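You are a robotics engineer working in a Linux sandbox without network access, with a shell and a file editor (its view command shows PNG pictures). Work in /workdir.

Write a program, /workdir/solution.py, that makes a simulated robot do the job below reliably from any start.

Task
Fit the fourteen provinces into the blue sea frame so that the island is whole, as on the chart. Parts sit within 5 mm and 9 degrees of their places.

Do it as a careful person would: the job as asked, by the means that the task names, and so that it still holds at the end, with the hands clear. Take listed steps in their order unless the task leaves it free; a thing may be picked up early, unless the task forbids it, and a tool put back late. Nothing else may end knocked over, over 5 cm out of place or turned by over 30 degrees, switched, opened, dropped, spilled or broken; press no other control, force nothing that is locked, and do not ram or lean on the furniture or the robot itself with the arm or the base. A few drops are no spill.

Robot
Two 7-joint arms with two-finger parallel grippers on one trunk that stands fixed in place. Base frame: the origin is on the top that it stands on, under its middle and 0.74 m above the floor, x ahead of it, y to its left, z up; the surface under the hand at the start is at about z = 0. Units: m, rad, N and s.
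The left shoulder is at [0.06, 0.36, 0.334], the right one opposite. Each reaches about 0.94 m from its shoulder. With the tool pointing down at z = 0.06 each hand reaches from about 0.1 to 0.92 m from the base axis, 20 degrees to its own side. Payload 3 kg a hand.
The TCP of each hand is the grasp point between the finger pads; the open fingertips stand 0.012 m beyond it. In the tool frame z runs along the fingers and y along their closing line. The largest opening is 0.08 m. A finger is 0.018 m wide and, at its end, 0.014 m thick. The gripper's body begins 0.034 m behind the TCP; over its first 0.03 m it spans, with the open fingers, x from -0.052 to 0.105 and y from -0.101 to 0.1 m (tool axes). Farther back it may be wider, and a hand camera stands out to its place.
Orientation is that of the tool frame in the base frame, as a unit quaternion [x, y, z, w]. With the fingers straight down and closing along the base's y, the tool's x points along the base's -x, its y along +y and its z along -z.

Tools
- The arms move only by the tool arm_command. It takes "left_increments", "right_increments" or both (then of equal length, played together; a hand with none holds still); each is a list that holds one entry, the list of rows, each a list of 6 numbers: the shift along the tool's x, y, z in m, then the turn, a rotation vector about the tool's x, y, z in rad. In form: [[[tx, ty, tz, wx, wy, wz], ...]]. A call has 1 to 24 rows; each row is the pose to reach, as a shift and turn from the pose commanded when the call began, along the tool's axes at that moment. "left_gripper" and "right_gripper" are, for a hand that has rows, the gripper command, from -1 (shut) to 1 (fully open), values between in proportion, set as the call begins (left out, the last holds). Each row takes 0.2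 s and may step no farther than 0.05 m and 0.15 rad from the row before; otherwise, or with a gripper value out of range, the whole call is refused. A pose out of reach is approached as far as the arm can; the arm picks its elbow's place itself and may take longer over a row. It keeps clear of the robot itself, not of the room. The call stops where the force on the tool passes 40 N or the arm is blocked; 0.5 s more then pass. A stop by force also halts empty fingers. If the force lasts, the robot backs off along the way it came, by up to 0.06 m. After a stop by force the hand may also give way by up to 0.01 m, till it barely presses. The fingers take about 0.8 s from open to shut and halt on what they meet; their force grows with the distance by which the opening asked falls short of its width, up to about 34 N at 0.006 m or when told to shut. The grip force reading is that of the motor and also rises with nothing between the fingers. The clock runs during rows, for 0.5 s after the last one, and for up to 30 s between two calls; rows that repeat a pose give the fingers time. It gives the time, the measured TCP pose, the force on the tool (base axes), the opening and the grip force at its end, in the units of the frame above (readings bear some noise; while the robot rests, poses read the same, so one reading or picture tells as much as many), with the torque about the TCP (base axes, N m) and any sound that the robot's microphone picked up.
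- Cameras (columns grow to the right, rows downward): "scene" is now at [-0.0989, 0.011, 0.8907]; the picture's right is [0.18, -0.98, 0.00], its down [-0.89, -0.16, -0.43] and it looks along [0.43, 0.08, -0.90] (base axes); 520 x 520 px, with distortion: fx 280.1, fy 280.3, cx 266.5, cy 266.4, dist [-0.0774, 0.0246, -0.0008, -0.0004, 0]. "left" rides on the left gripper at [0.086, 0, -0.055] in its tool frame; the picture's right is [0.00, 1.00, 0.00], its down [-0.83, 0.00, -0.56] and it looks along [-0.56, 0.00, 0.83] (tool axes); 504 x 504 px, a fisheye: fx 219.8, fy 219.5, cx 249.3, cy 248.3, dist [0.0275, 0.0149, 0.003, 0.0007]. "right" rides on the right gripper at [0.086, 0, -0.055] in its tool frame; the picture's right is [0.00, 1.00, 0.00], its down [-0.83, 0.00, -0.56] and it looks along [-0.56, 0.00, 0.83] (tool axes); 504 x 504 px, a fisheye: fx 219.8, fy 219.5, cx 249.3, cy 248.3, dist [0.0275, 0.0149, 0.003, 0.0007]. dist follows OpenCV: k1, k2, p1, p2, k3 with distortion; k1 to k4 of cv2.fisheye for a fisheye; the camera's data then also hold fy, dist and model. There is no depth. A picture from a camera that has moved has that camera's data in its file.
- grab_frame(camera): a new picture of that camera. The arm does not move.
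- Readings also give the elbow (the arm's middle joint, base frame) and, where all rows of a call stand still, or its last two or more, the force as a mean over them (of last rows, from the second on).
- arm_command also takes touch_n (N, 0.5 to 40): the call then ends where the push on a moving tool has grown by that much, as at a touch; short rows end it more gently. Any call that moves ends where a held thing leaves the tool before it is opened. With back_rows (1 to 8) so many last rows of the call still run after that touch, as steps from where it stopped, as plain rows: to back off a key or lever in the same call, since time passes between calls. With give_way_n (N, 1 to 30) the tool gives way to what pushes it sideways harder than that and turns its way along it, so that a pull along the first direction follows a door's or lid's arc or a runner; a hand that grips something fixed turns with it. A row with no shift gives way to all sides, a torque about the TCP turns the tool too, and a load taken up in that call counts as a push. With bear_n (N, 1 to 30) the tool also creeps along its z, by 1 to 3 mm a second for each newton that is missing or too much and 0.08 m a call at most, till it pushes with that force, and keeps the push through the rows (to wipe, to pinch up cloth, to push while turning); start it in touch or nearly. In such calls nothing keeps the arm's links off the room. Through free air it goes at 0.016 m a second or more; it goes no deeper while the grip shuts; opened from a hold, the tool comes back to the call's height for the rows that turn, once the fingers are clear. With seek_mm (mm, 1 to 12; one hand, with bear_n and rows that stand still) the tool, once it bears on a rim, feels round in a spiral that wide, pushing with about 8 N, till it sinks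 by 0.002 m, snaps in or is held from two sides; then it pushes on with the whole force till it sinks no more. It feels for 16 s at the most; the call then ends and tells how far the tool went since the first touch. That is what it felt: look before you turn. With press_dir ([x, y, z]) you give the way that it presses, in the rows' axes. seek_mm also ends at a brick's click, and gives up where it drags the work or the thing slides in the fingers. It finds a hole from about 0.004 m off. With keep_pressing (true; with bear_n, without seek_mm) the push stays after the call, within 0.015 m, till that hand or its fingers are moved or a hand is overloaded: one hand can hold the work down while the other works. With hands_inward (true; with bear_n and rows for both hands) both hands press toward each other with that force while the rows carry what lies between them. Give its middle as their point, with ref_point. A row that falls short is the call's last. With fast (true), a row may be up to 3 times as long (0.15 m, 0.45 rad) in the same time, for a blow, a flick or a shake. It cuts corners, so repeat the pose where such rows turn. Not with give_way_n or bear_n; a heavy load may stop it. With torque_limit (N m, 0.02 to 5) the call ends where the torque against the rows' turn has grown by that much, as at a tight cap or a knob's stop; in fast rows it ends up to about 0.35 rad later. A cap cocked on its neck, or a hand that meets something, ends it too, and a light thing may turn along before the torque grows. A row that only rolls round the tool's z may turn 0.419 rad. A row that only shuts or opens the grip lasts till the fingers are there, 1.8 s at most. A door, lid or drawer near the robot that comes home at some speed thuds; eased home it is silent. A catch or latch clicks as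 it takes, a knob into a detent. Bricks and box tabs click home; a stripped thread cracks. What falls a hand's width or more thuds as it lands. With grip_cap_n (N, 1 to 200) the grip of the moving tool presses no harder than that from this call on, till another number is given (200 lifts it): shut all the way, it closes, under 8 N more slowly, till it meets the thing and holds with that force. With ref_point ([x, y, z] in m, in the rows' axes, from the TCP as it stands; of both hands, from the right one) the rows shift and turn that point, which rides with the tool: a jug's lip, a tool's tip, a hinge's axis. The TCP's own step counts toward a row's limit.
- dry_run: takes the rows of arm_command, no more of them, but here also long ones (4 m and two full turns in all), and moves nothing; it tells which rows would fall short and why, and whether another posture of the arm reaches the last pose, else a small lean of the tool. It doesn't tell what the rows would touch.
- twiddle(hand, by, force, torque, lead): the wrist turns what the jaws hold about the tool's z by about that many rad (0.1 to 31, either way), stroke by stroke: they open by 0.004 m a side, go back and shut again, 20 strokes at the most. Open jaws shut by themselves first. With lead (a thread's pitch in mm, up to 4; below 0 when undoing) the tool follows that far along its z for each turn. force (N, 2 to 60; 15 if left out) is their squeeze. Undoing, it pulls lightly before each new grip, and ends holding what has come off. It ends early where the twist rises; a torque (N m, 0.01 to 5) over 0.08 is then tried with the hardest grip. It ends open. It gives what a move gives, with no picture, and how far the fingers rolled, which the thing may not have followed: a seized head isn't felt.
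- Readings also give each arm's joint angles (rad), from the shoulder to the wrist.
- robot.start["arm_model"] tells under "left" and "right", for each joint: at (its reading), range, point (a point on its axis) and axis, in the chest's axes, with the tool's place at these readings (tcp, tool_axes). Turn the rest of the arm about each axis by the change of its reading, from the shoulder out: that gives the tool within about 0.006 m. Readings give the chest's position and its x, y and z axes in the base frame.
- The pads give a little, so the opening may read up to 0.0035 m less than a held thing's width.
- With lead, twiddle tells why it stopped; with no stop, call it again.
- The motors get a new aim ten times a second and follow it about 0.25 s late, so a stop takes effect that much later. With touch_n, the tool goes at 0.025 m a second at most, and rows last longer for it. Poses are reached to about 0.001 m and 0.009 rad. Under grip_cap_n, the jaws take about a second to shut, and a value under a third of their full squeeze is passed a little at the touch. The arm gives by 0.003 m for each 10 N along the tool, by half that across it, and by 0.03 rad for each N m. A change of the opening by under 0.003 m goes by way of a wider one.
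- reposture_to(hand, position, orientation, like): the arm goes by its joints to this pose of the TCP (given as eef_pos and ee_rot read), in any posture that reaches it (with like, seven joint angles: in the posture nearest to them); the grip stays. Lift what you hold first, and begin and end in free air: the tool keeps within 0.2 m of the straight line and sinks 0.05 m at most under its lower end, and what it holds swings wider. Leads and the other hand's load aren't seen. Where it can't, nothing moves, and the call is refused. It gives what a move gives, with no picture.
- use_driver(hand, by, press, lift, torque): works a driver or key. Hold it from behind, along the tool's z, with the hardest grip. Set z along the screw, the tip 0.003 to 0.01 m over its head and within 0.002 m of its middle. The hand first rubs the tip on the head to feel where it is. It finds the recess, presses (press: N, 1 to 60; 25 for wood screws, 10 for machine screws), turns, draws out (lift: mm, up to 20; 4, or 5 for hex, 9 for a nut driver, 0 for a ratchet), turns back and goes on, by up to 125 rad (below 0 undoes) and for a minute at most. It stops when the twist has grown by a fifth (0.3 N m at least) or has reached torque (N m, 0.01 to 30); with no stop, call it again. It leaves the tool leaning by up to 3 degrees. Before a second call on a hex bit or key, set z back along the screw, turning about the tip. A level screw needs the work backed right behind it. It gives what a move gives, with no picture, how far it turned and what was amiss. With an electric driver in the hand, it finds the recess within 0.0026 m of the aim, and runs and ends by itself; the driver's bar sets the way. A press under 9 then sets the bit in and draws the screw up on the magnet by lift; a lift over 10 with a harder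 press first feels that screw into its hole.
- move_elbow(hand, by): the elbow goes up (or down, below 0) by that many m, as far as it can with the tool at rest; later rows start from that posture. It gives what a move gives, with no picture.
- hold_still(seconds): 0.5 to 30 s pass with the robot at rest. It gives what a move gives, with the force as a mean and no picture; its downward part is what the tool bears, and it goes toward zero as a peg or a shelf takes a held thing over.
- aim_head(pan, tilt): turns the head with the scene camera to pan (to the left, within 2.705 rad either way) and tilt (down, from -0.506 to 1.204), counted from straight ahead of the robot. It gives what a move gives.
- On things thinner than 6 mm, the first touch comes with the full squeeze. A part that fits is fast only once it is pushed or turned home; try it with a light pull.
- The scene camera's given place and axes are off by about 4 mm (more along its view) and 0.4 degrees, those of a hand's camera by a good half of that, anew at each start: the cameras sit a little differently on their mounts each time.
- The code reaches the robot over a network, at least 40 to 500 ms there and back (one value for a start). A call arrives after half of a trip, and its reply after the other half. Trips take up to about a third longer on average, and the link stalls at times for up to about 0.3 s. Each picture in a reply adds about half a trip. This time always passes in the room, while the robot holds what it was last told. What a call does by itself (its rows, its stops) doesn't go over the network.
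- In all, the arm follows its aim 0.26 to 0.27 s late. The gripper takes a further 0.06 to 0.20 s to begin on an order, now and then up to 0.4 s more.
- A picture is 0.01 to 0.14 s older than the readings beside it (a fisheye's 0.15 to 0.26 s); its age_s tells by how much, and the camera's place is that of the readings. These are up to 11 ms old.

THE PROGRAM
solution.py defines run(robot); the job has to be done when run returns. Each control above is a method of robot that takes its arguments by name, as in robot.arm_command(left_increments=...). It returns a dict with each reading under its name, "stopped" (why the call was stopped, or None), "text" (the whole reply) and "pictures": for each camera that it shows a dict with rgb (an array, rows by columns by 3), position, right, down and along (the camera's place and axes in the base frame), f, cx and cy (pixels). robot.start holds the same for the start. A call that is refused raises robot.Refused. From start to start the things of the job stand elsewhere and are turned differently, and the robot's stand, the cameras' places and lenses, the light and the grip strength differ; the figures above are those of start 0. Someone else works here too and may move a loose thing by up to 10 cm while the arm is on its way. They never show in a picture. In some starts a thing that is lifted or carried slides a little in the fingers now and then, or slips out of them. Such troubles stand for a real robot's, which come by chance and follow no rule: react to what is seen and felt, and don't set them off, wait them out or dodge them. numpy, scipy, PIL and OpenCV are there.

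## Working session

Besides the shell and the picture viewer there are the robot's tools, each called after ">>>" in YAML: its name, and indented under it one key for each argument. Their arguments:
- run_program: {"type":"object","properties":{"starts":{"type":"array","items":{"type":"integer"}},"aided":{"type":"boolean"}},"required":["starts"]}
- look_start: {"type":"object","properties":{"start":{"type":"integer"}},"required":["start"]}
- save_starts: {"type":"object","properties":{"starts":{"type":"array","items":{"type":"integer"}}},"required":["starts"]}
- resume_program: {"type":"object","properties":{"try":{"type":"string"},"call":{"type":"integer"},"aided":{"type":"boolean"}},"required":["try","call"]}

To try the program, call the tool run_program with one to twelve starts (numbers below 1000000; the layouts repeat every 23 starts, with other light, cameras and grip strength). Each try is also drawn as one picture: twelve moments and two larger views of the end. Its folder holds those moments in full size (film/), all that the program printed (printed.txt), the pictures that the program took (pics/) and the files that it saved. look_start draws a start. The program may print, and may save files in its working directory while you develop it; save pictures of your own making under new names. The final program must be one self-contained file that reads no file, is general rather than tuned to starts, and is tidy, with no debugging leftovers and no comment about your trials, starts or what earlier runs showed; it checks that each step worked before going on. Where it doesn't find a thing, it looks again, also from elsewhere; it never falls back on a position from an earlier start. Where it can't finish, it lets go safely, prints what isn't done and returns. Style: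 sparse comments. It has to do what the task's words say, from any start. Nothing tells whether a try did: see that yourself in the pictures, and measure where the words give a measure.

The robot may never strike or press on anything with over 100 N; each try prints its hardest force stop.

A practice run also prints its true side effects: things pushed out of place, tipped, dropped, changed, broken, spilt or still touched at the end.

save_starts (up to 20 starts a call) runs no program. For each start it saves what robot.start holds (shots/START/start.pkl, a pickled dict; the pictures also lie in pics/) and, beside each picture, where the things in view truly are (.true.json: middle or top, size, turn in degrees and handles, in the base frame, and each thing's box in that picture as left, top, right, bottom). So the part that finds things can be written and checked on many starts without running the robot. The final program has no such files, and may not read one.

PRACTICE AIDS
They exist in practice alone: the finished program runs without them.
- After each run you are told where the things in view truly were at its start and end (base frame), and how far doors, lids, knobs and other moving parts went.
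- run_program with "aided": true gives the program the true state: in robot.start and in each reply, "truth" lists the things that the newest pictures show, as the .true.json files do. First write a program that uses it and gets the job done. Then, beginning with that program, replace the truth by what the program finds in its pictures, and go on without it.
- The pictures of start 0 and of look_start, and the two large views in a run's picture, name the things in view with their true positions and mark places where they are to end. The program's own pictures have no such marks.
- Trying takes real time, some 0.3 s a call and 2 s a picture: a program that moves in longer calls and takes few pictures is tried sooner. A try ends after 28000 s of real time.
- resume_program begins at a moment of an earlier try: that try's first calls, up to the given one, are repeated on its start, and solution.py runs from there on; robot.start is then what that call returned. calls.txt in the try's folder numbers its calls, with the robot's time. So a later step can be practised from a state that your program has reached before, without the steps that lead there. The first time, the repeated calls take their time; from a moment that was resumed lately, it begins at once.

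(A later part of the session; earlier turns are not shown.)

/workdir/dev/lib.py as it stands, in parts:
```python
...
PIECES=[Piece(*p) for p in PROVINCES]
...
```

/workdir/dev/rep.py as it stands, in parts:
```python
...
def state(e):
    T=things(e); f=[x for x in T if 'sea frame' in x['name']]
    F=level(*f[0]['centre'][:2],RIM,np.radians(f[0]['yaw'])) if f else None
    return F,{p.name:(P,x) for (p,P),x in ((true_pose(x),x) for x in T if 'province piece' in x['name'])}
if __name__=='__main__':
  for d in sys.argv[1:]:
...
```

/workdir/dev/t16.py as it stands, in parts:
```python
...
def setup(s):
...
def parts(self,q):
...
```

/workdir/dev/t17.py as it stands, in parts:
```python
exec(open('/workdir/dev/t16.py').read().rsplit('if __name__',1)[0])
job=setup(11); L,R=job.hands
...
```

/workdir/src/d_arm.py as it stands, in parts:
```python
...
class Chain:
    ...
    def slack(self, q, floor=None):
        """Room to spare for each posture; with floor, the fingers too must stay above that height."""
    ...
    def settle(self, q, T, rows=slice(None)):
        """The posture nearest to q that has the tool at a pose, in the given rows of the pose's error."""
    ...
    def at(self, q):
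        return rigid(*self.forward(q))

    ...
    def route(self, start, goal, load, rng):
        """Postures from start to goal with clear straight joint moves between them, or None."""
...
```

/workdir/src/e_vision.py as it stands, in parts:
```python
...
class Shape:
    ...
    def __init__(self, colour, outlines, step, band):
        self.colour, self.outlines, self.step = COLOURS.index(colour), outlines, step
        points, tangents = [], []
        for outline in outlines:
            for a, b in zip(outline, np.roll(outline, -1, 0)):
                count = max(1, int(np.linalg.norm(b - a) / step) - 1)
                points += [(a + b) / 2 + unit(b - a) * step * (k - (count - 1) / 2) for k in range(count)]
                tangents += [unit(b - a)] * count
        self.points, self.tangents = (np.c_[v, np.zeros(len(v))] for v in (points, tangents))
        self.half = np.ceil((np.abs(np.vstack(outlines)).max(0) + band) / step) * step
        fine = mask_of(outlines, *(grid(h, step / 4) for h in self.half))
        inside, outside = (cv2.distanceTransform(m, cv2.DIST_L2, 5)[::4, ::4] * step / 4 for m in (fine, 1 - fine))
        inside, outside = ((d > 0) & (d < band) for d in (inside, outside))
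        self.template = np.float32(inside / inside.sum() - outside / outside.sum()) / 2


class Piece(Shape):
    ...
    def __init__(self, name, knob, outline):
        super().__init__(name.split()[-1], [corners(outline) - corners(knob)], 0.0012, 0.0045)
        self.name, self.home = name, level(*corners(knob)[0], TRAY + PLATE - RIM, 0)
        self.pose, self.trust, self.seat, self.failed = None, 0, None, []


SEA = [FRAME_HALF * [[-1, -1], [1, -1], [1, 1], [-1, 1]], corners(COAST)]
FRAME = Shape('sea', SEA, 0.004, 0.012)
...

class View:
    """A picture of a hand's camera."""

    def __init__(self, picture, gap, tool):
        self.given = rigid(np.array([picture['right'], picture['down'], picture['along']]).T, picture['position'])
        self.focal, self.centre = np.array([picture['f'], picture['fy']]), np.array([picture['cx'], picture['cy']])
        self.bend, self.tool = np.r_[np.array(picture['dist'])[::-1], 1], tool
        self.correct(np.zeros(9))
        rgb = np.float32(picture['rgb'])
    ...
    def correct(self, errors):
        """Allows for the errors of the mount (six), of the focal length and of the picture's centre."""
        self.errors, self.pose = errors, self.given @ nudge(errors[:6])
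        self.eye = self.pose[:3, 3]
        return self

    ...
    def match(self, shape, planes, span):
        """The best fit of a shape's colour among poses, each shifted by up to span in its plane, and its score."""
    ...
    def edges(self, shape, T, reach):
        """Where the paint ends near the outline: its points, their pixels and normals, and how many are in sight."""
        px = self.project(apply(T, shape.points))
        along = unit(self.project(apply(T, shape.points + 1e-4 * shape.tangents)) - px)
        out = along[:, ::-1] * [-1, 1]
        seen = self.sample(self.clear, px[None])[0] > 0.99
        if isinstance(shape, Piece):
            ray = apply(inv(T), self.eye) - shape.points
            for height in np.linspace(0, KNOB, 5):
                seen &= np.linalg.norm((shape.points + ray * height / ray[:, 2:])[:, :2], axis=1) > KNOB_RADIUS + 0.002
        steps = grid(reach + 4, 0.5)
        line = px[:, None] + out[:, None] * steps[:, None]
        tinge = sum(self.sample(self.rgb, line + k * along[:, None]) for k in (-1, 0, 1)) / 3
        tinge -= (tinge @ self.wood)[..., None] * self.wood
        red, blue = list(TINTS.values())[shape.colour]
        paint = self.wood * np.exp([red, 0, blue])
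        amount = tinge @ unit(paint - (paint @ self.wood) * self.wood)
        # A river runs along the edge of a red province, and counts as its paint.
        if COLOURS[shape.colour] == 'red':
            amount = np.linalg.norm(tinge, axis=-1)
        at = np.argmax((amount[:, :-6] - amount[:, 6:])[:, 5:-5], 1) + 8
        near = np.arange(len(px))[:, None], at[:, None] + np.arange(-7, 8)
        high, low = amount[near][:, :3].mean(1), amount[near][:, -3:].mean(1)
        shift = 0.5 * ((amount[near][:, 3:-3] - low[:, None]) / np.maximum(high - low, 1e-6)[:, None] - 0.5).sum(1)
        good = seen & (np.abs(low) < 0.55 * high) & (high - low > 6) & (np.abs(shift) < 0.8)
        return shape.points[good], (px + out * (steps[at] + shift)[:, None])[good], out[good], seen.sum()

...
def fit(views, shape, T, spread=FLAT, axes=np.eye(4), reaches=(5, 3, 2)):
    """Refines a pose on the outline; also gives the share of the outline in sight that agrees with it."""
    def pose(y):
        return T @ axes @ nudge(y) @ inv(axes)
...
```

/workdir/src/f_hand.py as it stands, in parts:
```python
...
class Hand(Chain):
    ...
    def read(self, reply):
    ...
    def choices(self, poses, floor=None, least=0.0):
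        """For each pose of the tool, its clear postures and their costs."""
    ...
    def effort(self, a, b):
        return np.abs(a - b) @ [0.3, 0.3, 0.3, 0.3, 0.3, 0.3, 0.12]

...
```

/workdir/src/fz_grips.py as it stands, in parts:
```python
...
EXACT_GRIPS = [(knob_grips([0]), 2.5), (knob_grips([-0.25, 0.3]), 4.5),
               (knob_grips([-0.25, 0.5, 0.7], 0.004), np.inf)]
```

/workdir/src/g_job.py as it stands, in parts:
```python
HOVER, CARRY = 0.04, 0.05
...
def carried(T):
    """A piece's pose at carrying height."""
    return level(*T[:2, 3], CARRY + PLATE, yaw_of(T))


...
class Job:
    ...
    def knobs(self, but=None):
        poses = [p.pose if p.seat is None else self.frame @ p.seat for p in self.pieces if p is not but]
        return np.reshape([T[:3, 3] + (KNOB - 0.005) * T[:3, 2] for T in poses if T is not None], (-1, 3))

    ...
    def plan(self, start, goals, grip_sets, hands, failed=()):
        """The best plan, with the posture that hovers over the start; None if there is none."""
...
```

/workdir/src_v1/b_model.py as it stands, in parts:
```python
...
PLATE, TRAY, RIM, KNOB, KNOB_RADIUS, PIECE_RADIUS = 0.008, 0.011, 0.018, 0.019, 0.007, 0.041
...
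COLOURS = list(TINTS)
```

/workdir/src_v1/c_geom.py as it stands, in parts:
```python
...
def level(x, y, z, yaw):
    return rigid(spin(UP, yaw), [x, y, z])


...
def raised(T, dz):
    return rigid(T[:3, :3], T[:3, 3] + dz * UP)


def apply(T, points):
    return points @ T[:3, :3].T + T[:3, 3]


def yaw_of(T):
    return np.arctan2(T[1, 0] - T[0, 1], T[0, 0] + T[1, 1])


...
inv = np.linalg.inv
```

```bash
cd /workdir && grep -v '    seat ' runs/014_start11/printed.txt | awk '$1>240 && $1<480 || $1>870 && $1<1120' | cut -c1-190; python3 dev/t8.py 2>&1 | head -5; cat dev/t8.py
```

```text
  246   frame share 0.98 moved [0.37 0.08 0.00 | 0.00 0.00 0.01]
  246 == southern red left direct 5.12 lean 0.00 width 0.014 [-0.47   0.501  0.     2.159 -0.     0.482 -2.035]
  263   locate 0.80 1.00 [-0.50 1.41 0.00 | 0.00 0.00 -0.51] [0.563 0.616 0.008]
  269   grip [0.26 -0.59 0.10 | -0.24 0.08 -0.03] [0.46 0.11 -0.20 | 0.00 0.00 -0.11] 0.0127 of 0.0140
  272 BLOCKED the left arm cannot take it there
  278   set down [0.563 0.616 0.008]
  280 == southern red left direct 5.37 lean 0.64 width 0.014 [-0.948  0.801  0.395  1.677  0.167  1.259  0.624]
  291   locate 0.62 1.00 [-0.78 0.90 0.30 | 0.00 0.00 0.01] [0.563 0.617 0.008]
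  297   grip [-0.46 0.27 0.37 | 0.10 0.01 -0.01] [-0.36 0.20 0.06 | 0.25 -0.01 0.05] 0.0124 of 0.0140
  310   load 0.24 gap 0.0124 [-0.24 0.13 0.00 | 0.00 -0.00 0.52] [0.13 0.13 -0.77 | 0.00 0.65 0.26]
  310 BLOCKED it is not in the fingers as it should be
  326   set down [0.562 0.617 0.008]
  328 == southern red left direct 5.76 lean 0.00 width 0.014 [-0.476  0.503  0.002  2.156 -0.001  0.48  -2.569]
  339   locate 0.79 0.98 [-0.46 -0.34 0.10 | -0.12 0.05 -0.04] [0.562 0.618 0.008]
  345   grip [-0.09 -0.19 -0.20 | -0.06 0.10 -0.08] [-0.09 -0.19 -0.10 | -0.06 0.10 -0.08] 0.0127 of 0.0140
  347 BLOCKED the left arm cannot take it there
  352   set down [0.562 0.618 0.008]
  355 == southern red left direct 5.99 lean 0.64 width 0.014 [-0.875  0.648  0.245  1.923  0.603  0.978  0.732]
  365   locate 0.60 1.00 [-0.50 0.03 -0.10 | -0.00 0.00 0.10] [0.562 0.619 0.008]
  371   grip [0.05 0.11 -0.91 | -0.29 0.06 -0.05] [-0.28 0.52 -0.53 | 0.05 0.05 0.24] 0.0123 of 0.0140
  382   load 0.19 gap 0.0123 [-0.59 0.66 0.00 | 0.00 -0.00 -0.61] [-0.58 0.73 0.04 | -0.01 0.35 -0.16]
  382 BLOCKED it is not in the fingers as it should be
  392   set down [0.562 0.618 0.007]
  396 == southern red left [0.26 0.  ] 1.94 lean 0.00 width 0.014 [-0.487  0.506  0.01   2.153 -0.002  0.485  0.57 ]
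  404   locate 0.82 1.00 [-0.05 -0.48 0.98 | 0.14 0.22 -0.16] [0.561 0.618 0.008]
  410   grip [-0.54 0.35 0.10 | 0.06 -0.10 0.26] [-0.54 0.35 -0.20 | 0.06 -0.10 -0.09] 0.0127 of 0.0140
  425   set down [ 0.26  -0.     0.007]
  428 == southern red right direct 2.79 lean -0.25 width 0.014 [ 1.415  0.271 -0.351  2.553  0.638  0.547 -2.657]
  449   locate 0.79 0.96 [0.41 -0.73 0.79 | 0.28 0.00 -0.28] [0.26  0.    0.008]
  455   grip [-0.17 0.65 -0.21 | 0.10 -0.04 0.05] [-0.19 0.75 -0.31 | 0.21 -0.04 0.03] 0.0124 of 0.0140
  462   load 0.56 gap 0.0124 [0.09 -0.10 -0.00 | -0.00 0.00 -0.77] [-0.64 0.17 0.41 | 0.00 1.17 -0.20]
  462   frame share 0.71 moved [1.62 0.43 0.00 | 0.00 0.00 0.37]
  462   play 2.57 [-4.26 1.08 0.00 | 0.00 0.00 -1.56] [-0.61 0.18 0.00 | 0.00 0.00 0.79]
  466   load 0.80 gap 0.0124 [0.36 0.29 0.00 | -0.00 0.00 0.31] [-0.34 0.36 0.38 | -0.00 0.79 0.53]
  466   frame share 0.72 moved [1.62 0.07 0.00 | 0.00 0.00 0.35]
  468   above [0.21 0.21 9.40 | 0.05 0.00 0.20]
  470   IN after 0 [-0.08 0.11 3.70 | 0.05 0.00 0.20] [ 1.4  1.2 -0.2]
  471   slid [-0.56 -0.46 2.50 | -0.08 0.12 0.10] [ 1.   1.9 -0.3]
  472   floor [0.03 -0.60 0.00 | -0.17 0.14 -0.02] [1.5 2.  1.2]
  877   locate 0.78 1.00 [-1.36 0.91 0.00 | 0.00 0.00 -0.58] [0.401 0.66  0.008]
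  883   grip [0.40 0.08 -0.48 | 0.03 0.14 0.03] [0.47 -0.09 -0.35 | 0.06 0.03 0.03] 0.0120 of 0.0140
  896   load 0.86 gap 0.0120 [0.13 0.19 0.00 | 0.00 -0.00 -0.13] [0.19 0.16 -0.02 | -0.00 0.69 -0.21]
  896   frame share 0.87 moved [-0.06 -0.21 0.00 | 0.00 0.00 0.01]
  896   play 1.17 [-1.54 0.43 0.00 | 0.00 0.00 -0.62] [2.20 -0.17 0.00 | 0.00 0.00 -0.56]
  896 BLOCKED the left arm has no room
  909   set down [0.402 0.66  0.008]
  912 == western purple left direct 3.89 lean 0.00 width 0.014 [ 0.209  0.479 -0.803  2.472  0.833  0.466  0.024]
  915   locate 0.77 1.00 [-0.23 -0.61 0.40 | 0.11 0.11 0.00] [0.402 0.661 0.008]
  921   grip [-0.32 0.09 -0.10 | 0.02 0.16 -0.02] [-0.25 -0.03 -0.40 | 0.02 0.16 -0.02] 0.0125 of 0.0140
  924 BLOCKED no clear way for the left arm
  944   set down [0.402 0.661 0.007]
  947 == western purple left direct 3.89 lean 0.00 width 0.014 [ 0.201  0.476 -0.795  2.474  0.83   0.459  1.594]
  952   locate 0.74 1.00 [-0.18 -0.47 0.60 | -0.00 0.00 -0.67] [0.401 0.661 0.008]
  958   grip [0.27 0.38 0.40 | 0.14 0.21 0.07] [0.22 0.19 0.30 | 0.00 0.00 0.07] 0.0124 of 0.0140
  960 BLOCKED no clear way for the left arm
  984   set down [0.402 0.661 0.008]
  988 == western purple left direct 3.95 lean 0.00 width 0.014 [ 0.194  0.473 -0.79   2.474  0.828  0.457 -1.297]
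  995   locate 0.75 1.00 [-0.50 0.07 0.40 | -0.11 0.02 -0.35] [0.402 0.662 0.008]
 1001   grip [0.33 -0.82 0.00 | 0.00 -0.11 0.13] [0.43 -0.72 0.00 | 0.00 -0.11 0.13] 0.0123 of 0.0140
 1003 BLOCKED no clear way for the left arm
 1029   set down [0.401 0.661 0.008]
 1032 == western purple left direct 4.02 lean 0.00 width 0.014 [ 0.202  0.475 -0.798  2.474  0.83   0.46   0.528]
 1037   locate 0.79 1.00 [0.06 -0.40 0.30 | -0.00 0.00 0.02] [0.401 0.661 0.008]
 1043   grip [-0.30 -0.16 -0.20 | -0.02 0.16 0.06] [-0.33 -0.06 -0.40 | -0.02 0.16 0.06] 0.0123 of 0.0140
 1045 BLOCKED no clear way for the left arm
 1070   set down [0.401 0.661 0.008]
 1074 == western purple left direct 4.11 lean -0.25 width 0.014 [-0.041  0.442 -0.676  2.372  0.736  0.73  -2.885]
 1081   locate 0.73 1.00 [-0.05 -0.06 0.30 | -0.00 -0.00 0.22] [0.401 0.661 0.008]
 1087   grip [-0.34 -0.17 -0.48 | 0.15 -0.06 -0.20] [-0.37 -0.07 -0.57 | -0.03 0.11 -0.26] 0.0120 of 0.0140
 1111   load 0.74 gap 0.0120 [2.04 -0.75 0.00 | -0.00 0.00 0.19] [0.87 -0.67 0.62 | 0.00 0.88 0.05]
 1111   frame share 0.83 moved [0.14 0.05 0.00 | 0.00 0.00 0.14]
 1111   play 1.17 [-1.54 0.43 0.00 | 0.00 0.00 -0.62] [2.20 -0.17 0.00 | 0.00 0.00 -0.56]
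 1114   load 0.82 gap 0.0120 [-0.47 0.35 0.00 | 0.00 -0.00 0.26] [-1.56 0.16 0.52 | 0.00 1.21 0.31]
 1114   frame share 0.59 moved [-0.03 0.08 0.00 | 0.00 0.00 -0.05]
 1116   above [0.13 0.11 8.90 | -0.10 -0.04 0.11]
 1118   IN after 0 [0.04 -0.39 3.80 | -0.10 -0.04 0.11] [ 0.2  0.1 -0.4]
 1119   slid [-0.33 -0.69 2.60 | -0.10 0.07 0.04] [ 0.7  0.2 -0.7]
Traceback (most recent call last):
  File "/workdir/dev/t8.py", line 3, in <module>
    L=pickle.load(open(sys.argv[1]+'/log.pkl','rb'))
                       ~~~~~~~~^^^
IndexError: list index out of range
exec(open('/workdir/dev/lib.py').read())
from PIL import Image
L=pickle.load(open(sys.argv[1]+'/log.pkl','rb'))
names=sys.argv[2].split(',')
rows=[]
for n in names:
    p=[p for p in PIECES if p.name==n][0]
    es=[e for e in L if e['tag'] and e['tag'][1:]==(n,) and e['tag'][0] in('lifted','over','low')]
    row=[]
    e=es[0]; v=View(e['pic'],e['gap'],e['tool']).correct(e['errors'])
    load=inv(e['tool'])@fit([v],p,e['tool']@e['load'],[0.002,0.002,0,0,0,0.05])[0]
    for e in es:
        v=View(e['pic'],e['gap'],e['tool']).correct(e['errors'])
        T=e['tool']@load
        k=2.4
        im=cv2.resize(e['pic']['rgb'],None,fx=k,fy=k,interpolation=cv2.INTER_CUBIC)
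        for q in v.edges(p,T,3)[1]: cv2.circle(im,np.int32(((q+.5)*k-.5)*16),10,(255,255,255),-1,cv2.LINE_AA,4)
        c=np.int32(v.project(T[:3,3])*k)
        row.append(im[c[1]-290:c[1]+130,c[0]-260:c[0]+260])
    rows.append(np.hstack(row))
Image.fromarray(np.vstack(rows)).save('dev/m0.png')
```

```bash
cd /workdir && cat > dev/v1.py <<'EOF'
# v1.py RUN clock,clock..: views with the fitted frame and load
exec(open('/workdir/dev/rep.py').read().rsplit('if __name__',1)[0])
from PIL import Image
L=pickle.load(open(sys.argv[1]+'/log.pkl','rb')); ims=[]
for c in map(float,sys.argv[2].split(',')):
    e=min(L,key=lambda e:abs(e['clock']-c)); v=View(e['pic'],e['gap'],e['tool']).correct(e['errors']); k=1.6
    im=cv2.resize(e['pic']['rgb'],None,fx=k,fy=k,interpolation=cv2.INTER_CUBIC)
    def dots(shape,T,col):
        for q in v.edges(shape,T,2)[1]: cv2.circle(im,np.int32(((q+.5)*k-.5)*16),14,col,-1,cv2.LINE_AA,4)
    F,P=state(e); s=''
    if e['frame'] is not None:
        T,sh=fit([v],FRAME,e['frame']); dots(FRAME,T,(255,0,255)); s+='frame %.2f %s'%(sh,T[:2,3]*1e3)+(' true %s'%(F[:2,3]*1e3) if F is not None else '')
    if e['load'] is not None and len(e['tag'])>1:
        p=[p for p in PIECES if p.name==e['tag'][1]][0]; T,sh=fit([v],p,e['tool']@e['load'],[0.002,0.002,0,0,0,0.05]); dots(p,T,(255,255,255)); s+=' load %.2f match %.2f'%(sh,v.match(p,[T],0.002)[1])
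    print(e['clock'],e['tag'],e['side'],s); ims.append(im[40:700])
Image.fromarray(np.vstack([np.hstack(ims[i:i+2]) for i in range(0,len(ims),2)])).save('dev/m0.png')
EOF
python3 dev/v1.py runs/014_start11 309.5,381.5,461.5,465.5
```

```text
310.0 ('over', 'southern red') left frame 0.85 [159.7759 162.9248] true [160. 163.] load 0.25 match 0.50
381.5 ('over', 'southern red') left frame 0.82 [160.123  163.0849] true [160. 163.] load 0.21 match 0.43
461.9 ('over', 'southern red') right frame 0.71 [159.3063 162.7063] true [160. 163.] load 0.58 match 0.48
466.0 ('low', 'southern red') right frame 0.72 [157.6873 162.632 ] true [160. 163.] load 0.81 match 0.49
```

View /workdir/dev/m0.png

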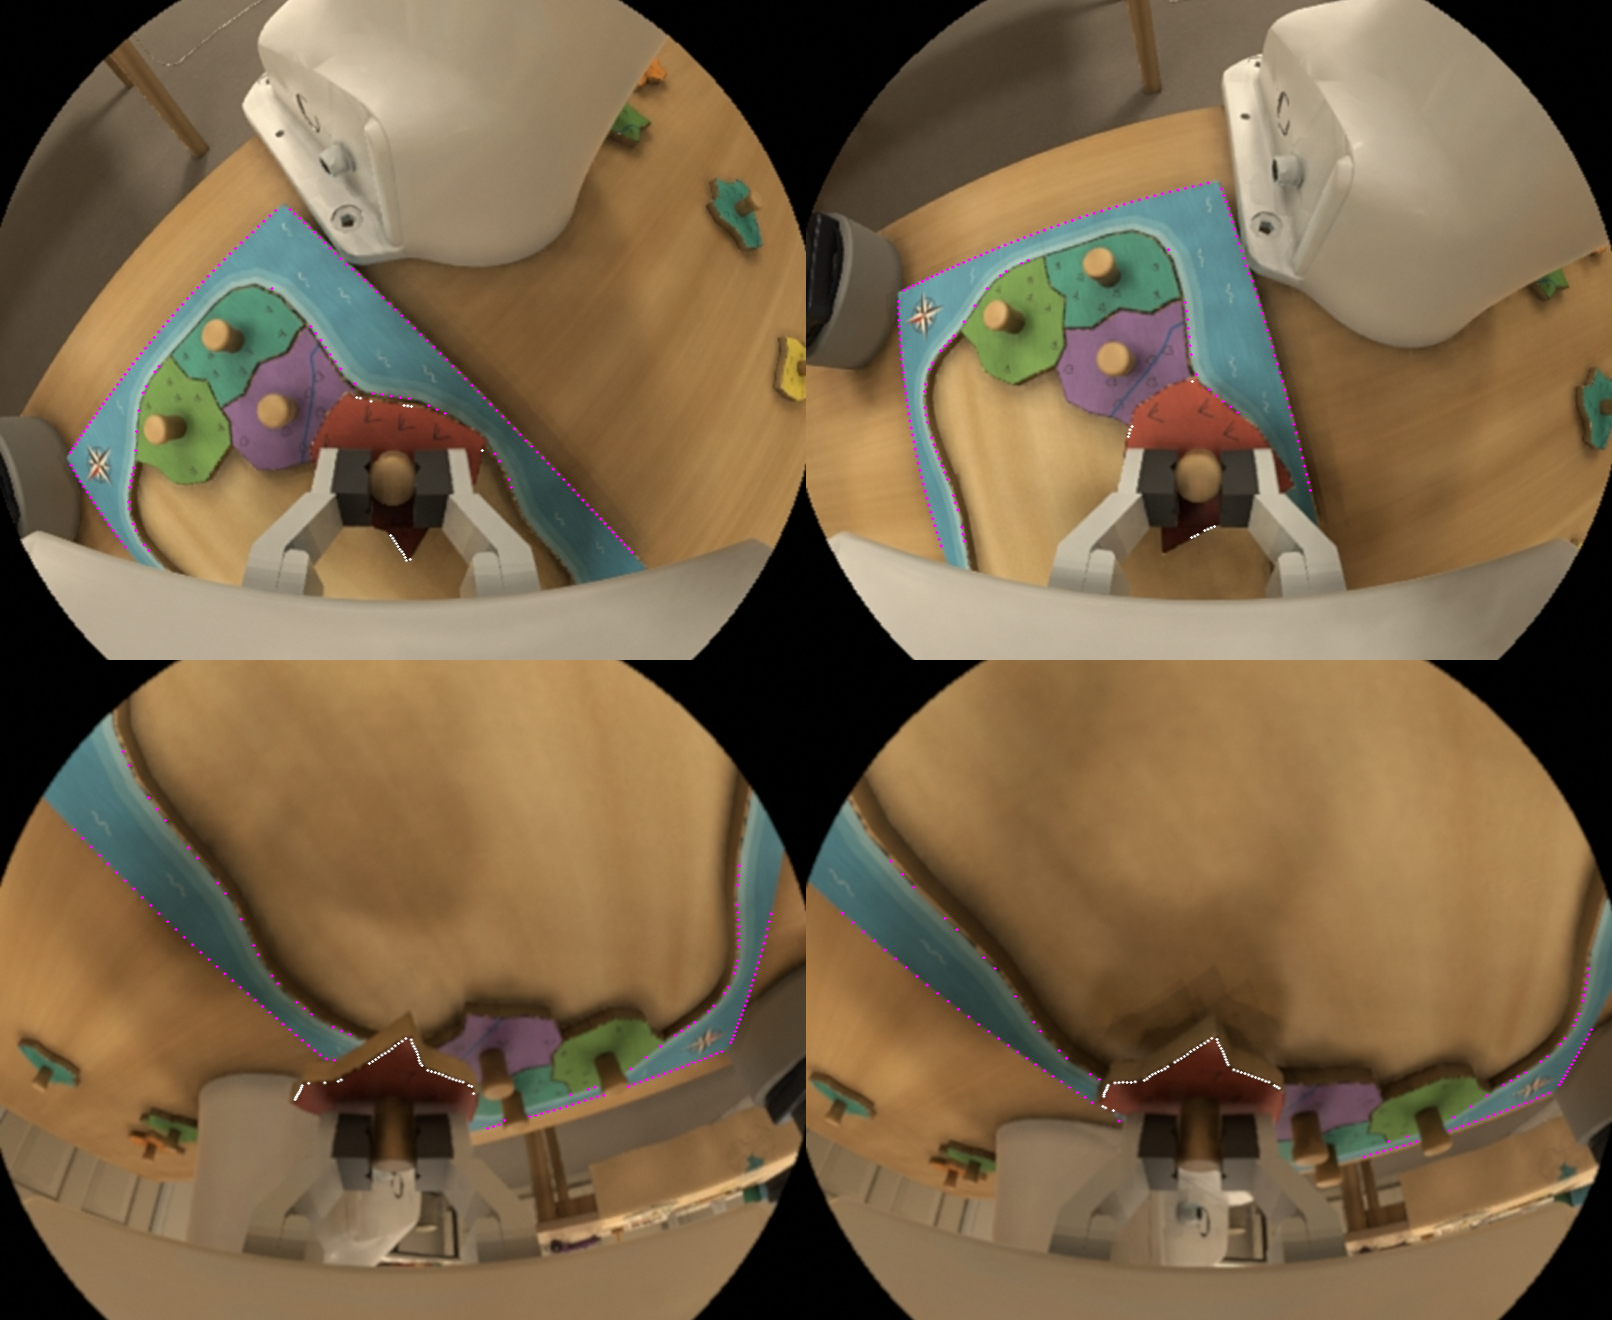

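```bash
cd /workdir && cat > dev/t18.py <<'EOF'
exec(open('/workdir/dev/t16.py').read().rsplit('if __name__',1)[0])
job=setup(11); job.frame=level(.160,.163,RIM,np.pi); L,R=job.hands
for n in ('southern red','western purple'):
  p=[p for p in job.pieces if p.name==n][0]
  for o in job.pieces[:job.pieces.index(p)]: o.seat=o.home
  job.room.knobs=job.knobs(p)
  for k in range(4):
    d=job.plan(p.pose,[job.frame@p.home],EXACT_GRIPS,job.hands,p.failed); h=d.hand; p.failed.append((h,d.grip.pose))
    load=inv(d.grip.pose); q0=h.settle(d.over,carried(p.pose)@d.grip.pose)
    print(n,h.side,'%.2f'%d.cost,d.grip.pose[2,0],q0,h.slack(q0[None],.051))
    (qs,cs),=h.choices([d.goal@d.grip.pose],least=-0.004)
    for i in np.argsort(cs+h.effort(qs,q0))[:3]:
        o=h.settle(qs[i],carried(d.goal)@d.grip.pose); t=time.time()
        r=None if o is None else h.route(q0,o,load,h.rng)
        print('   ','%.2f'%cs[i],qs[i],h.slack(qs[i][None]),parts(h,qs[i]),o is not None and h.slack(o[None],.051),r and len(r),'%.1fs'%(time.time()-t))
EOF
python3 dev/t18.py; python3 -c "
import numpy as np
from PIL import Image
m=np.load('/workdir/dev/chart_mosaic.npy'); print(m.shape,m.dtype); Image.fromarray(np.uint8(np.clip(m,0,255))).save('/workdir/dev/m1.png')"
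```

```text
southern red left 5.15 0.0 [-0.4704  0.4809  0.0001  2.1573 -0.0001  0.5034 -2.0411] [0.0345]
    2.83 [ 0.692   0.2162  0.021   2.9317 -2.5183  0.0077 -0.4344] [0.0067] own 0.0367 (link 7) rest 0.124 floor 0.0665 knob 0.0401 lim 0.080 [-0.2253] 6 1.2s
    2.86 [ 1.37    0.2162 -0.0212  2.9318  2.5185  0.0078  1.4488] [0.0065] own 0.0365 (link 7) rest 0.124 floor 0.0665 knob 0.0400 lim 0.080 [-0.7781] 11 1.4s
southern red left 5.32 0.644217687237691 [-0.9542  0.7817  0.402   1.6814  0.1712  1.2718  0.6302] [0.0426]
    0.48 [ 0.231   0.2158  0.6218  2.9302 -0.0885  0.7371  0.1892] [0.0171] own 0.0471 (link 7) rest 0.119 floor 0.0398 knob 0.0446 lim 0.082 [0.0129] 3 0.8s
    0.58 [-0.0598  0.2835  0.8446  2.9251 -0.2554  0.7547  0.3092] [0.0171] own 0.0471 (link 7) rest 0.119 floor 0.0398 knob 0.0446 lim 0.087 [0.0131] 3 0.7s
    0.66 [-0.2553  0.3699  0.9723  2.9151 -0.4211  0.7911  0.4292] [0.0171] own 0.0471 (link 7) rest 0.119 floor 0.0397 knob 0.0446 lim 0.097 [0.0124] 3 0.2s
southern red left 5.88 0.0 [-0.4703  0.4808  0.0001  2.1575 -0.0001  0.5033 -2.5646] [0.0274]
    3.47 [ 0.692   0.2162  0.021   2.9317 -2.5183  0.0077 -0.958 ] [0.003] own 0.0330 (link 7) rest 0.132 floor 0.0665 knob 0.0341 lim 0.080 [-0.2252] 7 0.9s
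    3.52 [ 1.37    0.2162 -0.0212  2.9318  2.5185  0.0078  0.9252] [0.0028] own 0.0328 (link 7) rest 0.124 floor 0.0665 knob 0.0340 lim 0.080 [-0.773] 9 0.7s
southern red left 6.11 0.644217687237691 [-1.4018  0.83    0.8071  1.9616  0.0839  0.8643  1.0766] [0.0427]
    1.46 [-0.5428  0.3897  1.0303  2.9867 -0.2226  0.6508  0.5358] [0.0063] own 0.0443 (link 5) rest 0.145 floor 0.0397 knob 0.0680 lim 0.025 [-0.0039] 3 0.1s
    1.30 [0.0234 0.1974 0.6786 2.984  0.2858 0.6595 0.1858] [0.007] own 0.0531 (link 7) rest 0.145 floor 0.0398 knob 0.0680 lim 0.028 [0.0014] 3 0.3s
    0.68 [ 1.865   0.3019 -0.9252  2.9305  0.8547  0.8874 -0.2142] [0.0203] own 0.0530 (link 7) rest 0.138 floor 0.0398 knob 0.0679 lim 0.081 [-0.0035] 9 1.2s
western purple left 3.79 0.29552020666133955 [-0.5426  0.3461 -0.1596  2.3338  0.0173  0.763  -0.1567] [0.0407]
    1.04 [-0.6282 -0.5597  1.9516  2.9333  1.1291  0.6622 -0.8749] [0.0196] own 0.0636 (link 7) rest 0.063 floor 0.0634 knob 0.0355 lim 0.079 [0.0025] 3 0.1s
    0.85 [ 2.5134  0.5597 -1.19    2.9333  1.1291  0.6622 -0.8749] [0.0196] own 0.0635 (link 7) rest 0.063 floor 0.0634 knob 0.0355 lim 0.079 [-0.0049] 4 0.1s
    2.34 [ 2.1298  0.2291 -0.992   2.999   0.6005  0.3833 -0.5249] [0.0032] own 0.0635 (link 7) rest 0.109 floor 0.0634 knob 0.0355 lim 0.013 [-0.0302] 4 0.1s
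western purple left 4.02 0.29552020666133955 [-0.9296  0.3181  0.1543  2.3985  0.284   0.6536  0.5824] [0.0407]
    1.31 [-0.8407 -0.394   1.9412  2.9557  1.3134  0.6577 -0.1977] [0.014] own 0.0716 (link 6) rest 0.104 floor 0.0634 knob 0.0357 lim 0.056 [-0.0074] 2 0.0s
    1.13 [ 2.3009  0.394  -1.2004  2.9557  1.3134  0.6577 -0.1977] [0.014] own 0.0715 (link 6) rest 0.104 floor 0.0633 knob 0.0356 lim 0.056 [-0.0528] 4 0.0s
    2.27 [-0.3701 -1.5561  1.8942  2.9557  1.8282  1.7919 -0.1977] [0.0056] own 0.0701 (link 6) rest 0.036 floor 0.0634 knob 0.0357 lim 0.056 [0.0063] 5 0.7s
western purple left 4.21 -0.24740395925452294 [-0.8244  0.3036  0.0668  2.423   0.2961  0.6035 -2.555 ] [0.0399]
    1.56 [-0.8067 -0.3853  1.9531  2.9693  1.3669  0.5985 -3.3462] [0.0107] own 0.0679 (link 6) rest 0.106 floor 0.0585 knob 0.0355 lim 0.043 [-0.0125] 2 0.0s
    1.37 [ 2.3349  0.3853 -1.1885  2.9693  1.3669  0.5985 -3.3462] [0.0107] own 0.0678 (link 6) rest 0.106 floor 0.0585 knob 0.0355 lim 0.043 [-0.0846] 8 0.1s
    2.59 [ 0.7662  0.4361 -0.2081  2.6119 -2.5161 -0.3834 -0.0462] [0.0419] own 0.0764 (link 7) rest 0.179 floor 0.0585 knob 0.0354 lim 0.168 [0.018] 9 2.4s
western purple left 4.22 0.29552020666133955 [-0.3709  0.3631 -0.3588  2.3344  0.3279  0.7791  0.0859] [0.0407]
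    1.33 [ 2.0932  0.2373 -1.0062  2.9731  0.8865  0.4652 -0.3285] [0.0097] own 0.0682 (link 7) rest 0.136 floor 0.0634 knob 0.0331 lim 0.039 False None 0.0s
    3.35 [ 0.2717  0.5705  0.6285  2.5136  2.6549 -0.4929 -2.3285] [0.0145] own 0.0683 (link 7) rest 0.146 floor 0.0634 knob 0.0331 lim 0.058 [-0.0044] 8 1.5s
(1200, 1600, 3) float32
```

View /workdir/dev/m1.png

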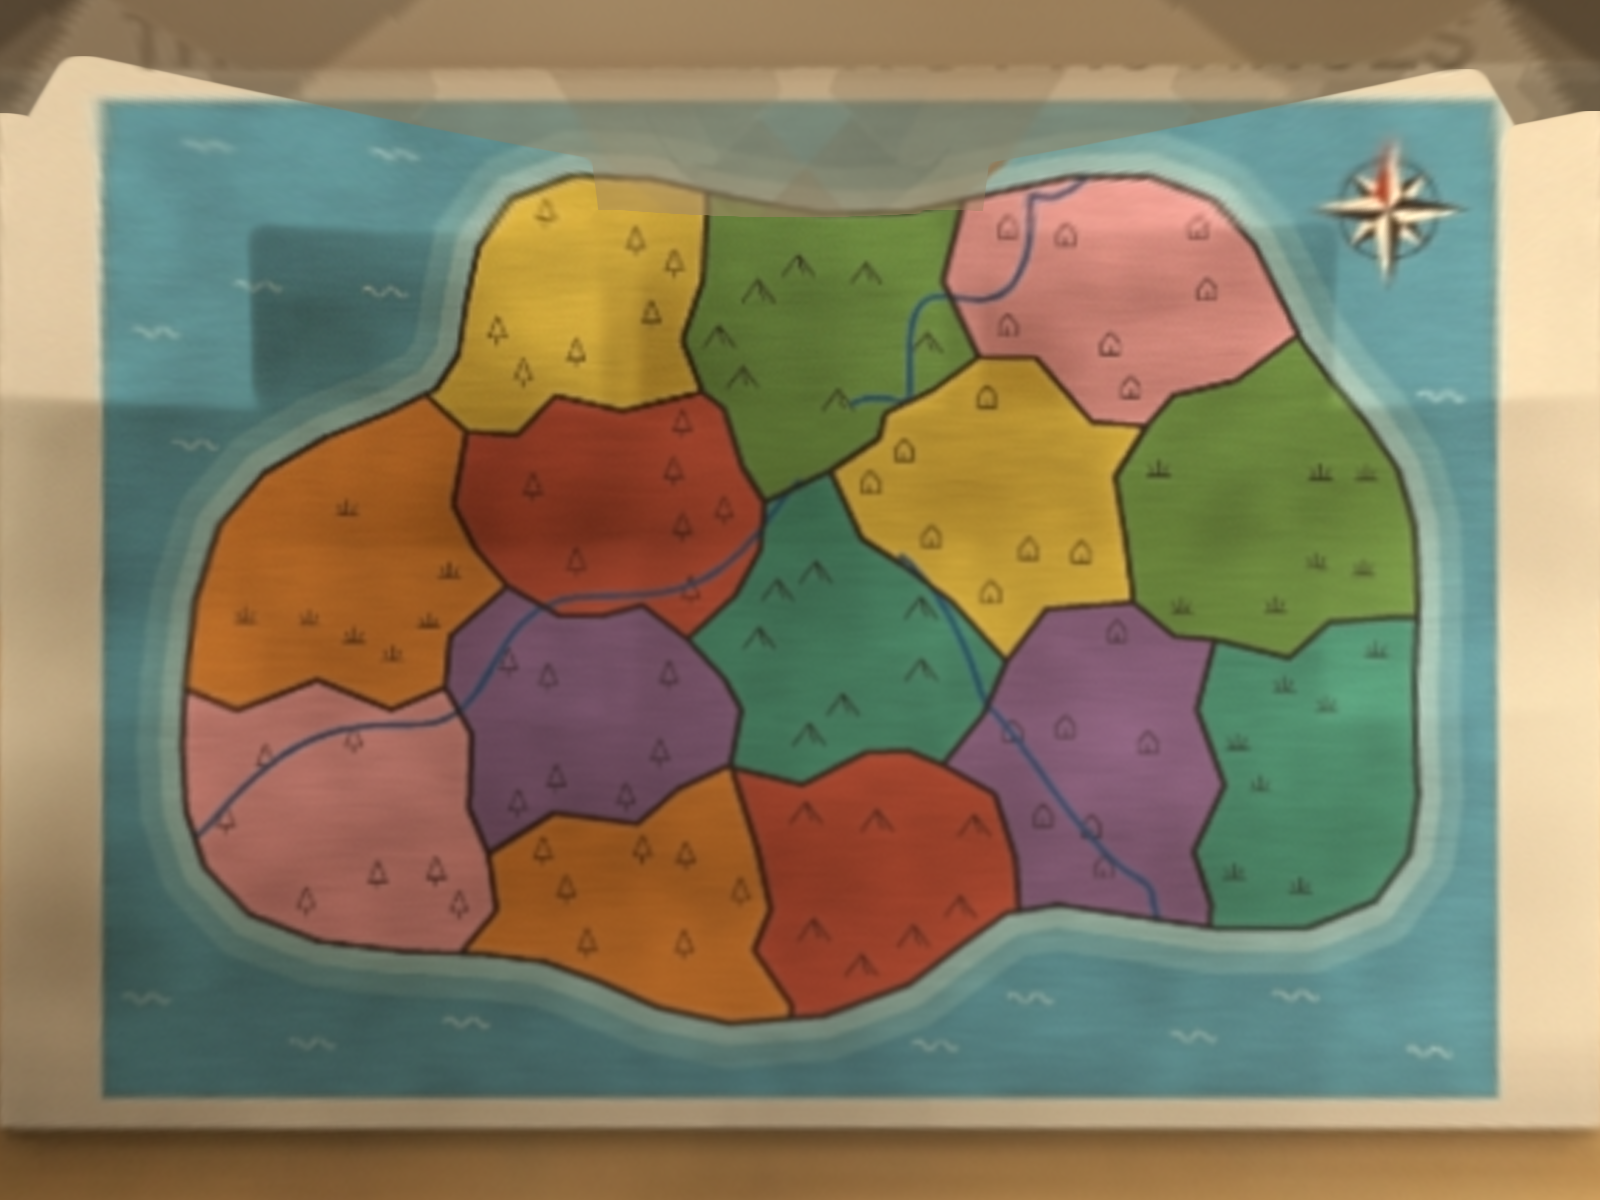

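```bash
cd /workdir && grep -n 'chart\|== western purple' runs/014_start11/printed.txt; cat > dev/t19.py <<'EOF'
exec(open('/workdir/dev/t16.py').read().rsplit('if __name__',1)[0])
job=setup(11); job.frame=level(.160,.163,RIM,np.pi); L,R=job.hands
p=[p for p in job.pieces if p.name=='western purple'][0]
for o in job.pieces[:job.pieces.index(p)]: o.seat=o.home
job.room.knobs=job.knobs(p); h=L
for q in ([ 0.209,0.479,-0.803,2.472,0.833,0.466,0.024],[ 0.201,0.476,-0.795,2.474,0.83,0.459,1.594]):
    q=np.array(q); load=inv(raised(h.at(q),-HOVER))@level(*h.at(q)[:2,3],PLATE,yaw_of(p.pose)); goal=job.frame@p.home
    q0=h.settle(q,raised(h.at(q),CARRY-HOVER)); print(q0,h.slack(q0[None],.051),parts(h,q0))
    (qs,cs),=h.choices([goal@inv(load)],least=-0.004)
    for i in np.argsort(cs+h.effort(qs,q0))[:4]:
        o=h.settle(qs[i],carried(goal)@inv(load)); t=time.time()
        r=None if o is None else h.route(q0,o,load,h.rng)
        print('   ','%.2f'%cs[i],qs[i],h.slack(qs[i][None]),o,o is not None and h.slack(o[None],.051),r and len(r),'%.1fs'%(time.time()-t))
        if o is not None: b=h.settle(o,goal@inv(load)); print('      back',b,b is not None and h.slack(b[None]))
EOF
python3 dev/t19.py
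```

```text
1:    7 chart [0.548 0.292] -89.31245064584301 0.7301152944564819
237:  868 == western purple left direct 3.73 lean 0.30 width 0.014 [ 0.105  0.519 -0.769  2.314  0.457  0.809 -0.47 ]
245:  912 == western purple left direct 3.89 lean 0.00 width 0.014 [ 0.209  0.479 -0.803  2.472  0.833  0.466  0.024]
250:  947 == western purple left direct 3.89 lean 0.00 width 0.014 [ 0.201  0.476 -0.795  2.474  0.83   0.459  1.594]
255:  988 == western purple left direct 3.95 lean 0.00 width 0.014 [ 0.194  0.473 -0.79   2.474  0.828  0.457 -1.297]
260: 1032 == western purple left direct 4.02 lean 0.00 width 0.014 [ 0.202  0.475 -0.798  2.474  0.83   0.46   0.528]
265: 1074 == western purple left direct 4.11 lean -0.25 width 0.014 [-0.041  0.442 -0.676  2.372  0.736  0.73  -2.885]
[ 0.2418  0.4528 -0.8439  2.4826  0.7925  0.4783  0.0529] [0.0332] own 0.1288 (link 5) rest 0.328 floor 0.1050 knob 0.1950 lim 0.529
    1.83 [ 0.9639  0.244   0.2659  2.8841  1.9418 -0.0667 -0.9898] [0.0319] [ 0.039  -0.2133  1.2724  3.1283  1.2075  0.2199 -0.1647] [-0.0291] 4 0.1s
      back [ 0.3444  0.2458  0.7811  3.1064  0.8969 -0.2197 -0.044 ] [-0.0236]
    2.10 [ 0.8137  0.2979  0.3004  2.7613  2.4178 -0.13   -1.5898] [0.0339] [ 0.2517  0.2186  0.8199  2.7659  2.5264 -0.2767 -1.7543] [0.0332] None 18.2s
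      back [ 0.8271  0.2797  0.3434  2.8132  2.1972 -0.1136 -1.3115] [0.0339]
    2.10 [ 0.9426  0.298  -0.2976  2.761  -2.4185 -0.1301 -3.473 ] [0.0341] [ 1.501   0.2179 -0.8148  2.7657 -2.5281 -0.2765 -3.309 ] [0.0332] None 17.0s
      back [ 0.9306  0.2823 -0.3371  2.8063 -2.226  -0.116  -3.718 ] [-0.0238]
    2.90 [ 2.7166  0.7159 -1.1834  3.0058  1.7991  0.676  -0.4898] [0.0015] [ 3.7965  0.1274 -2.6221  3.1891  0.7754  0.092   0.1277] [-0.2398] 4 0.1s
      back [ 3.7068 -0.1777 -2.7068  3.1643  0.3889 -0.1957  0.3423] [-0.2174]
[ 0.2339  0.4497 -0.836   2.4847  0.7892  0.4714  1.6232] [0.0321] own 0.1286 (link 5) rest 0.328 floor 0.1047 knob 0.1846 lim 0.429
    1.80 [ 1.0163  0.2427  0.2178  2.8846  1.9475 -0.0559  0.5791] [0.0315] [ 0.855  -0.13    0.2221  3.2171  0.499   0.0594  1.8761] [-0.0513] 3 0.0s
      back [ 0.8257  0.1635  0.0748  3.1774  0.0633 -0.1985  2.1367] [-0.0414]
    2.10 [ 0.831   0.2973  0.2848  2.7621  2.4202 -0.1252 -0.0209] [0.0316] [ 0.2652  0.2163  0.8086  2.7674  2.526  -0.2725 -0.1824] [0.0321] None 20.8s
      back [ 0.8554  0.2781  0.3191  2.815   2.1968 -0.1066  0.2627] [0.0316]
    1.86 [ 0.7471  0.2426 -0.2205  2.8847 -1.9466 -0.0559 -2.5041] [0.0252] [ 1.061  -0.1226 -0.4678  3.1925 -0.7549  0.0813 -3.6345] [-0.0452] 3 0.1s
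      back [ 1.3374  0.2133 -0.6478  3.1408 -0.6501 -0.2119 -3.6442] [-0.0322]
    2.10 [ 0.9321  0.2974 -0.2874  2.7621 -2.4193 -0.1253 -1.9041] [0.0317] [ 1.4979  0.2167 -0.8118  2.7676 -2.5254 -0.2725 -1.7432] [0.0321] None 18.3s
      back [ 0.9058  0.2778 -0.3204  2.8156 -2.1963 -0.1062 -2.1882] [0.0316]
```

```bash
cd /workdir && python3 - <<'EOF'
p='src/e_vision.py'; s=open(p).read()
s=s.replace("""        # A river runs along the edge of a red province, and counts as its paint.
        if COLOURS[shape.colour] == 'red':
            amount = np.linalg.norm(tinge, axis=-1)
""","""        amount[shape.river] = np.linalg.norm(tinge[shape.river], axis=-1)
""")
s=s.replace("""        self.half = np.ceil(""","""        self.river = np.zeros(len(points), bool)
        self.half = np.ceil(""")
s=s.replace("""        self.pose, self.trust, self.seat, self.failed = None, 0, None, []
""","""        self.pose, self.trust, self.seat, self.failed = None, 0, None, []
        # A river that runs along an edge counts as paint.
        self.river = (name == 'inland red') & (self.points[:, 1] < 0.3 * self.points[:, 0] - 0.008)
""")
s=s.replace("good = seen & (np.abs(low) < 0.55 * high)","good = seen & (np.abs(low) < LOWTEST[0] * high)")
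s=s.replace("class View:","LOWTEST = [0.55]\nclass View:")
open(p,'w').write(s)
EOF
cat > dev/t20.py <<'EOF'
exec(open('/workdir/dev/rep.py').read().rsplit('if __name__',1)[0])
def mid(p): o=p.outlines[0]; return np.r_[(o.max(0)+o.min(0))/2,0]
def frame_fit(v,F,mode):
    if mode==0: return fit([v],FRAME,F)[0]
    axes=level(*apply(inv(F),v.eye),0)
    T,sh=fit([v],FRAME,F,[.01,.01,mode[0],mode[1],mode[1],.2],axes)
    D=inv(F@axes)@T@axes
    flat=F@axes@level(*D[:2,3],0,yaw_of(D))@inv(axes)
    v.pose=flat@inv(T)@v.pose; v.eye=v.pose[:3,3]
    return flat
variants=[(0,.55),(0,5),((.0007,0.002),.55),((.0007,0.002),5),((.0007,1e-6),.55)]
res={i:[] for i in range(len(variants))}
for d in sys.argv[1:]:
    L=pickle.load(open(d+'/log.pkl','rb'))
    for e in L:
        if e['tag'][0] not in('over','low'): continue
        p=[p for p in PIECES if p.name==e['tag'][1]][0]; F,P=state(e)
        if F is None or p.name not in P: continue
        v=View(e['pic'],e['gap'],e['tool'])
        for i,(mode,lt) in enumerate(variants):
            v.correct(e['errors']); LOWTEST[0]=.55; Fe=frame_fit(v,e['frame'],mode); LOWTEST[0]=lt
            T,sh=fit([v],p,e['tool']@e['load'],[0.002,0.002,0,0,0,0.05])
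            hole=apply(Fe@p.home,mid(p))[:2]-apply(F@p.home,mid(p))[:2]
            pe=apply(T,mid(p))[:2]-P[p.name][1]['centre'][:2]
            res[i].append((hash(d)%1000,e['tag'][0]=='low',e['load'][0,2],*hole*1e3,*pe*1e3,sh,e['side']=='left'))
for i,r in res.items():
    r=np.array(r)
    for k in set(r[:,0]): r[r[:,0]==k,3:5]-=np.median(r[r[:,0]==k,3:5],0)
    for name,m in (('all',r[:,0]>-1),('low',r[:,1]==1),('grazing',r[:,2]>.1),('steep',r[:,2]<-.1)):
        x=r[m]; rel=x[:,3:5]-x[:,5:7]
        print(variants[i],name,len(x),'hole %.2f max %.2f piece %.2f max %.2f rel %.2f max %.2f share min %.2f mean %.2f'%(np.sqrt((x[:,3:5]**2).mean()),np.linalg.norm(x[:,3:5],axis=1).max(),np.sqrt((x[:,5:7]**2).mean()),np.linalg.norm(x[:,5:7],axis=1).max(),np.sqrt((rel**2).mean()),np.linalg.norm(rel,axis=1).max(),x[:,7].min(),x[:,7].mean()))
EOF
python3 dev/t20.py runs/014_start6 runs/014_start11 runs/014_start17
```

```text
(0, 0.55) all 85 hole 0.47 max 3.34 piece 0.62 max 2.34 rel 0.69 max 3.51 share min 0.42 mean 0.80
(0, 0.55) low 41 hole 0.54 max 3.34 piece 0.63 max 2.34 rel 0.71 max 3.51 share min 0.42 mean 0.82
(0, 0.55) grazing 19 hole 0.31 max 0.92 piece 0.56 max 1.77 rel 0.53 max 1.56 share min 0.43 mean 0.76
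(0, 0.55) steep 4 hole 1.30 max 3.34 piece 0.97 max 1.92 rel 1.57 max 3.51 share min 0.74 mean 0.79
(0, 5) all 85 hole 0.47 max 3.34 piece 0.62 max 2.35 rel 0.69 max 3.52 share min 0.54 mean 0.86
(0, 5) low 41 hole 0.54 max 3.34 piece 0.63 max 2.35 rel 0.72 max 3.52 share min 0.58 mean 0.86
(0, 5) grazing 19 hole 0.31 max 0.92 piece 0.57 max 1.77 rel 0.54 max 1.56 share min 0.54 mean 0.85
(0, 5) steep 4 hole 1.30 max 3.34 piece 0.97 max 1.95 rel 1.58 max 3.52 share min 0.76 mean 0.82
((0.0007, 0.002), 0.55) all 85 hole 0.37 max 1.27 piece 0.61 max 2.69 rel 0.58 max 2.73 share min 0.42 mean 0.80
((0.0007, 0.002), 0.55) low 41 hole 0.36 max 1.03 piece 0.62 max 2.69 rel 0.58 max 2.73 share min 0.43 mean 0.82
((0.0007, 0.002), 0.55) grazing 19 hole 0.29 max 0.78 piece 0.53 max 1.69 rel 0.54 max 1.48 share min 0.42 mean 0.75
((0.0007, 0.002), 0.55) steep 4 hole 0.27 max 0.55 piece 0.77 max 1.46 rel 0.55 max 0.98 share min 0.69 mean 0.79
((0.0007, 0.002), 5) all 85 hole 0.37 max 1.27 piece 0.61 max 2.70 rel 0.58 max 2.74 share min 0.54 mean 0.86
((0.0007, 0.002), 5) low 41 hole 0.36 max 1.03 piece 0.62 max 2.70 rel 0.59 max 2.74 share min 0.58 mean 0.87
((0.0007, 0.002), 5) grazing 19 hole 0.29 max 0.78 piece 0.54 max 1.69 rel 0.55 max 1.48 share min 0.54 mean 0.84
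((0.0007, 0.002), 5) steep 4 hole 0.27 max 0.55 piece 0.77 max 1.47 rel 0.54 max 0.92 share min 0.73 mean 0.82
((0.0007, 1e-06), 0.55) all 85 hole 0.39 max 1.47 piece 0.60 max 2.68 rel 0.62 max 2.32 share min 0.42 mean 0.80
((0.0007, 1e-06), 0.55) low 41 hole 0.40 max 1.47 piece 0.62 max 2.68 rel 0.61 max 2.32 share min 0.42 mean 0.82
((0.0007, 1e-06), 0.55) grazing 19 hole 0.29 max 0.96 piece 0.57 max 1.87 rel 0.53 max 1.59 share min 0.42 mean 0.75
((0.0007, 1e-06), 0.55) steep 4 hole 0.31 max 0.52 piece 0.67 max 1.35 rel 0.77 max 1.37 share min 0.77 mean 0.80
```

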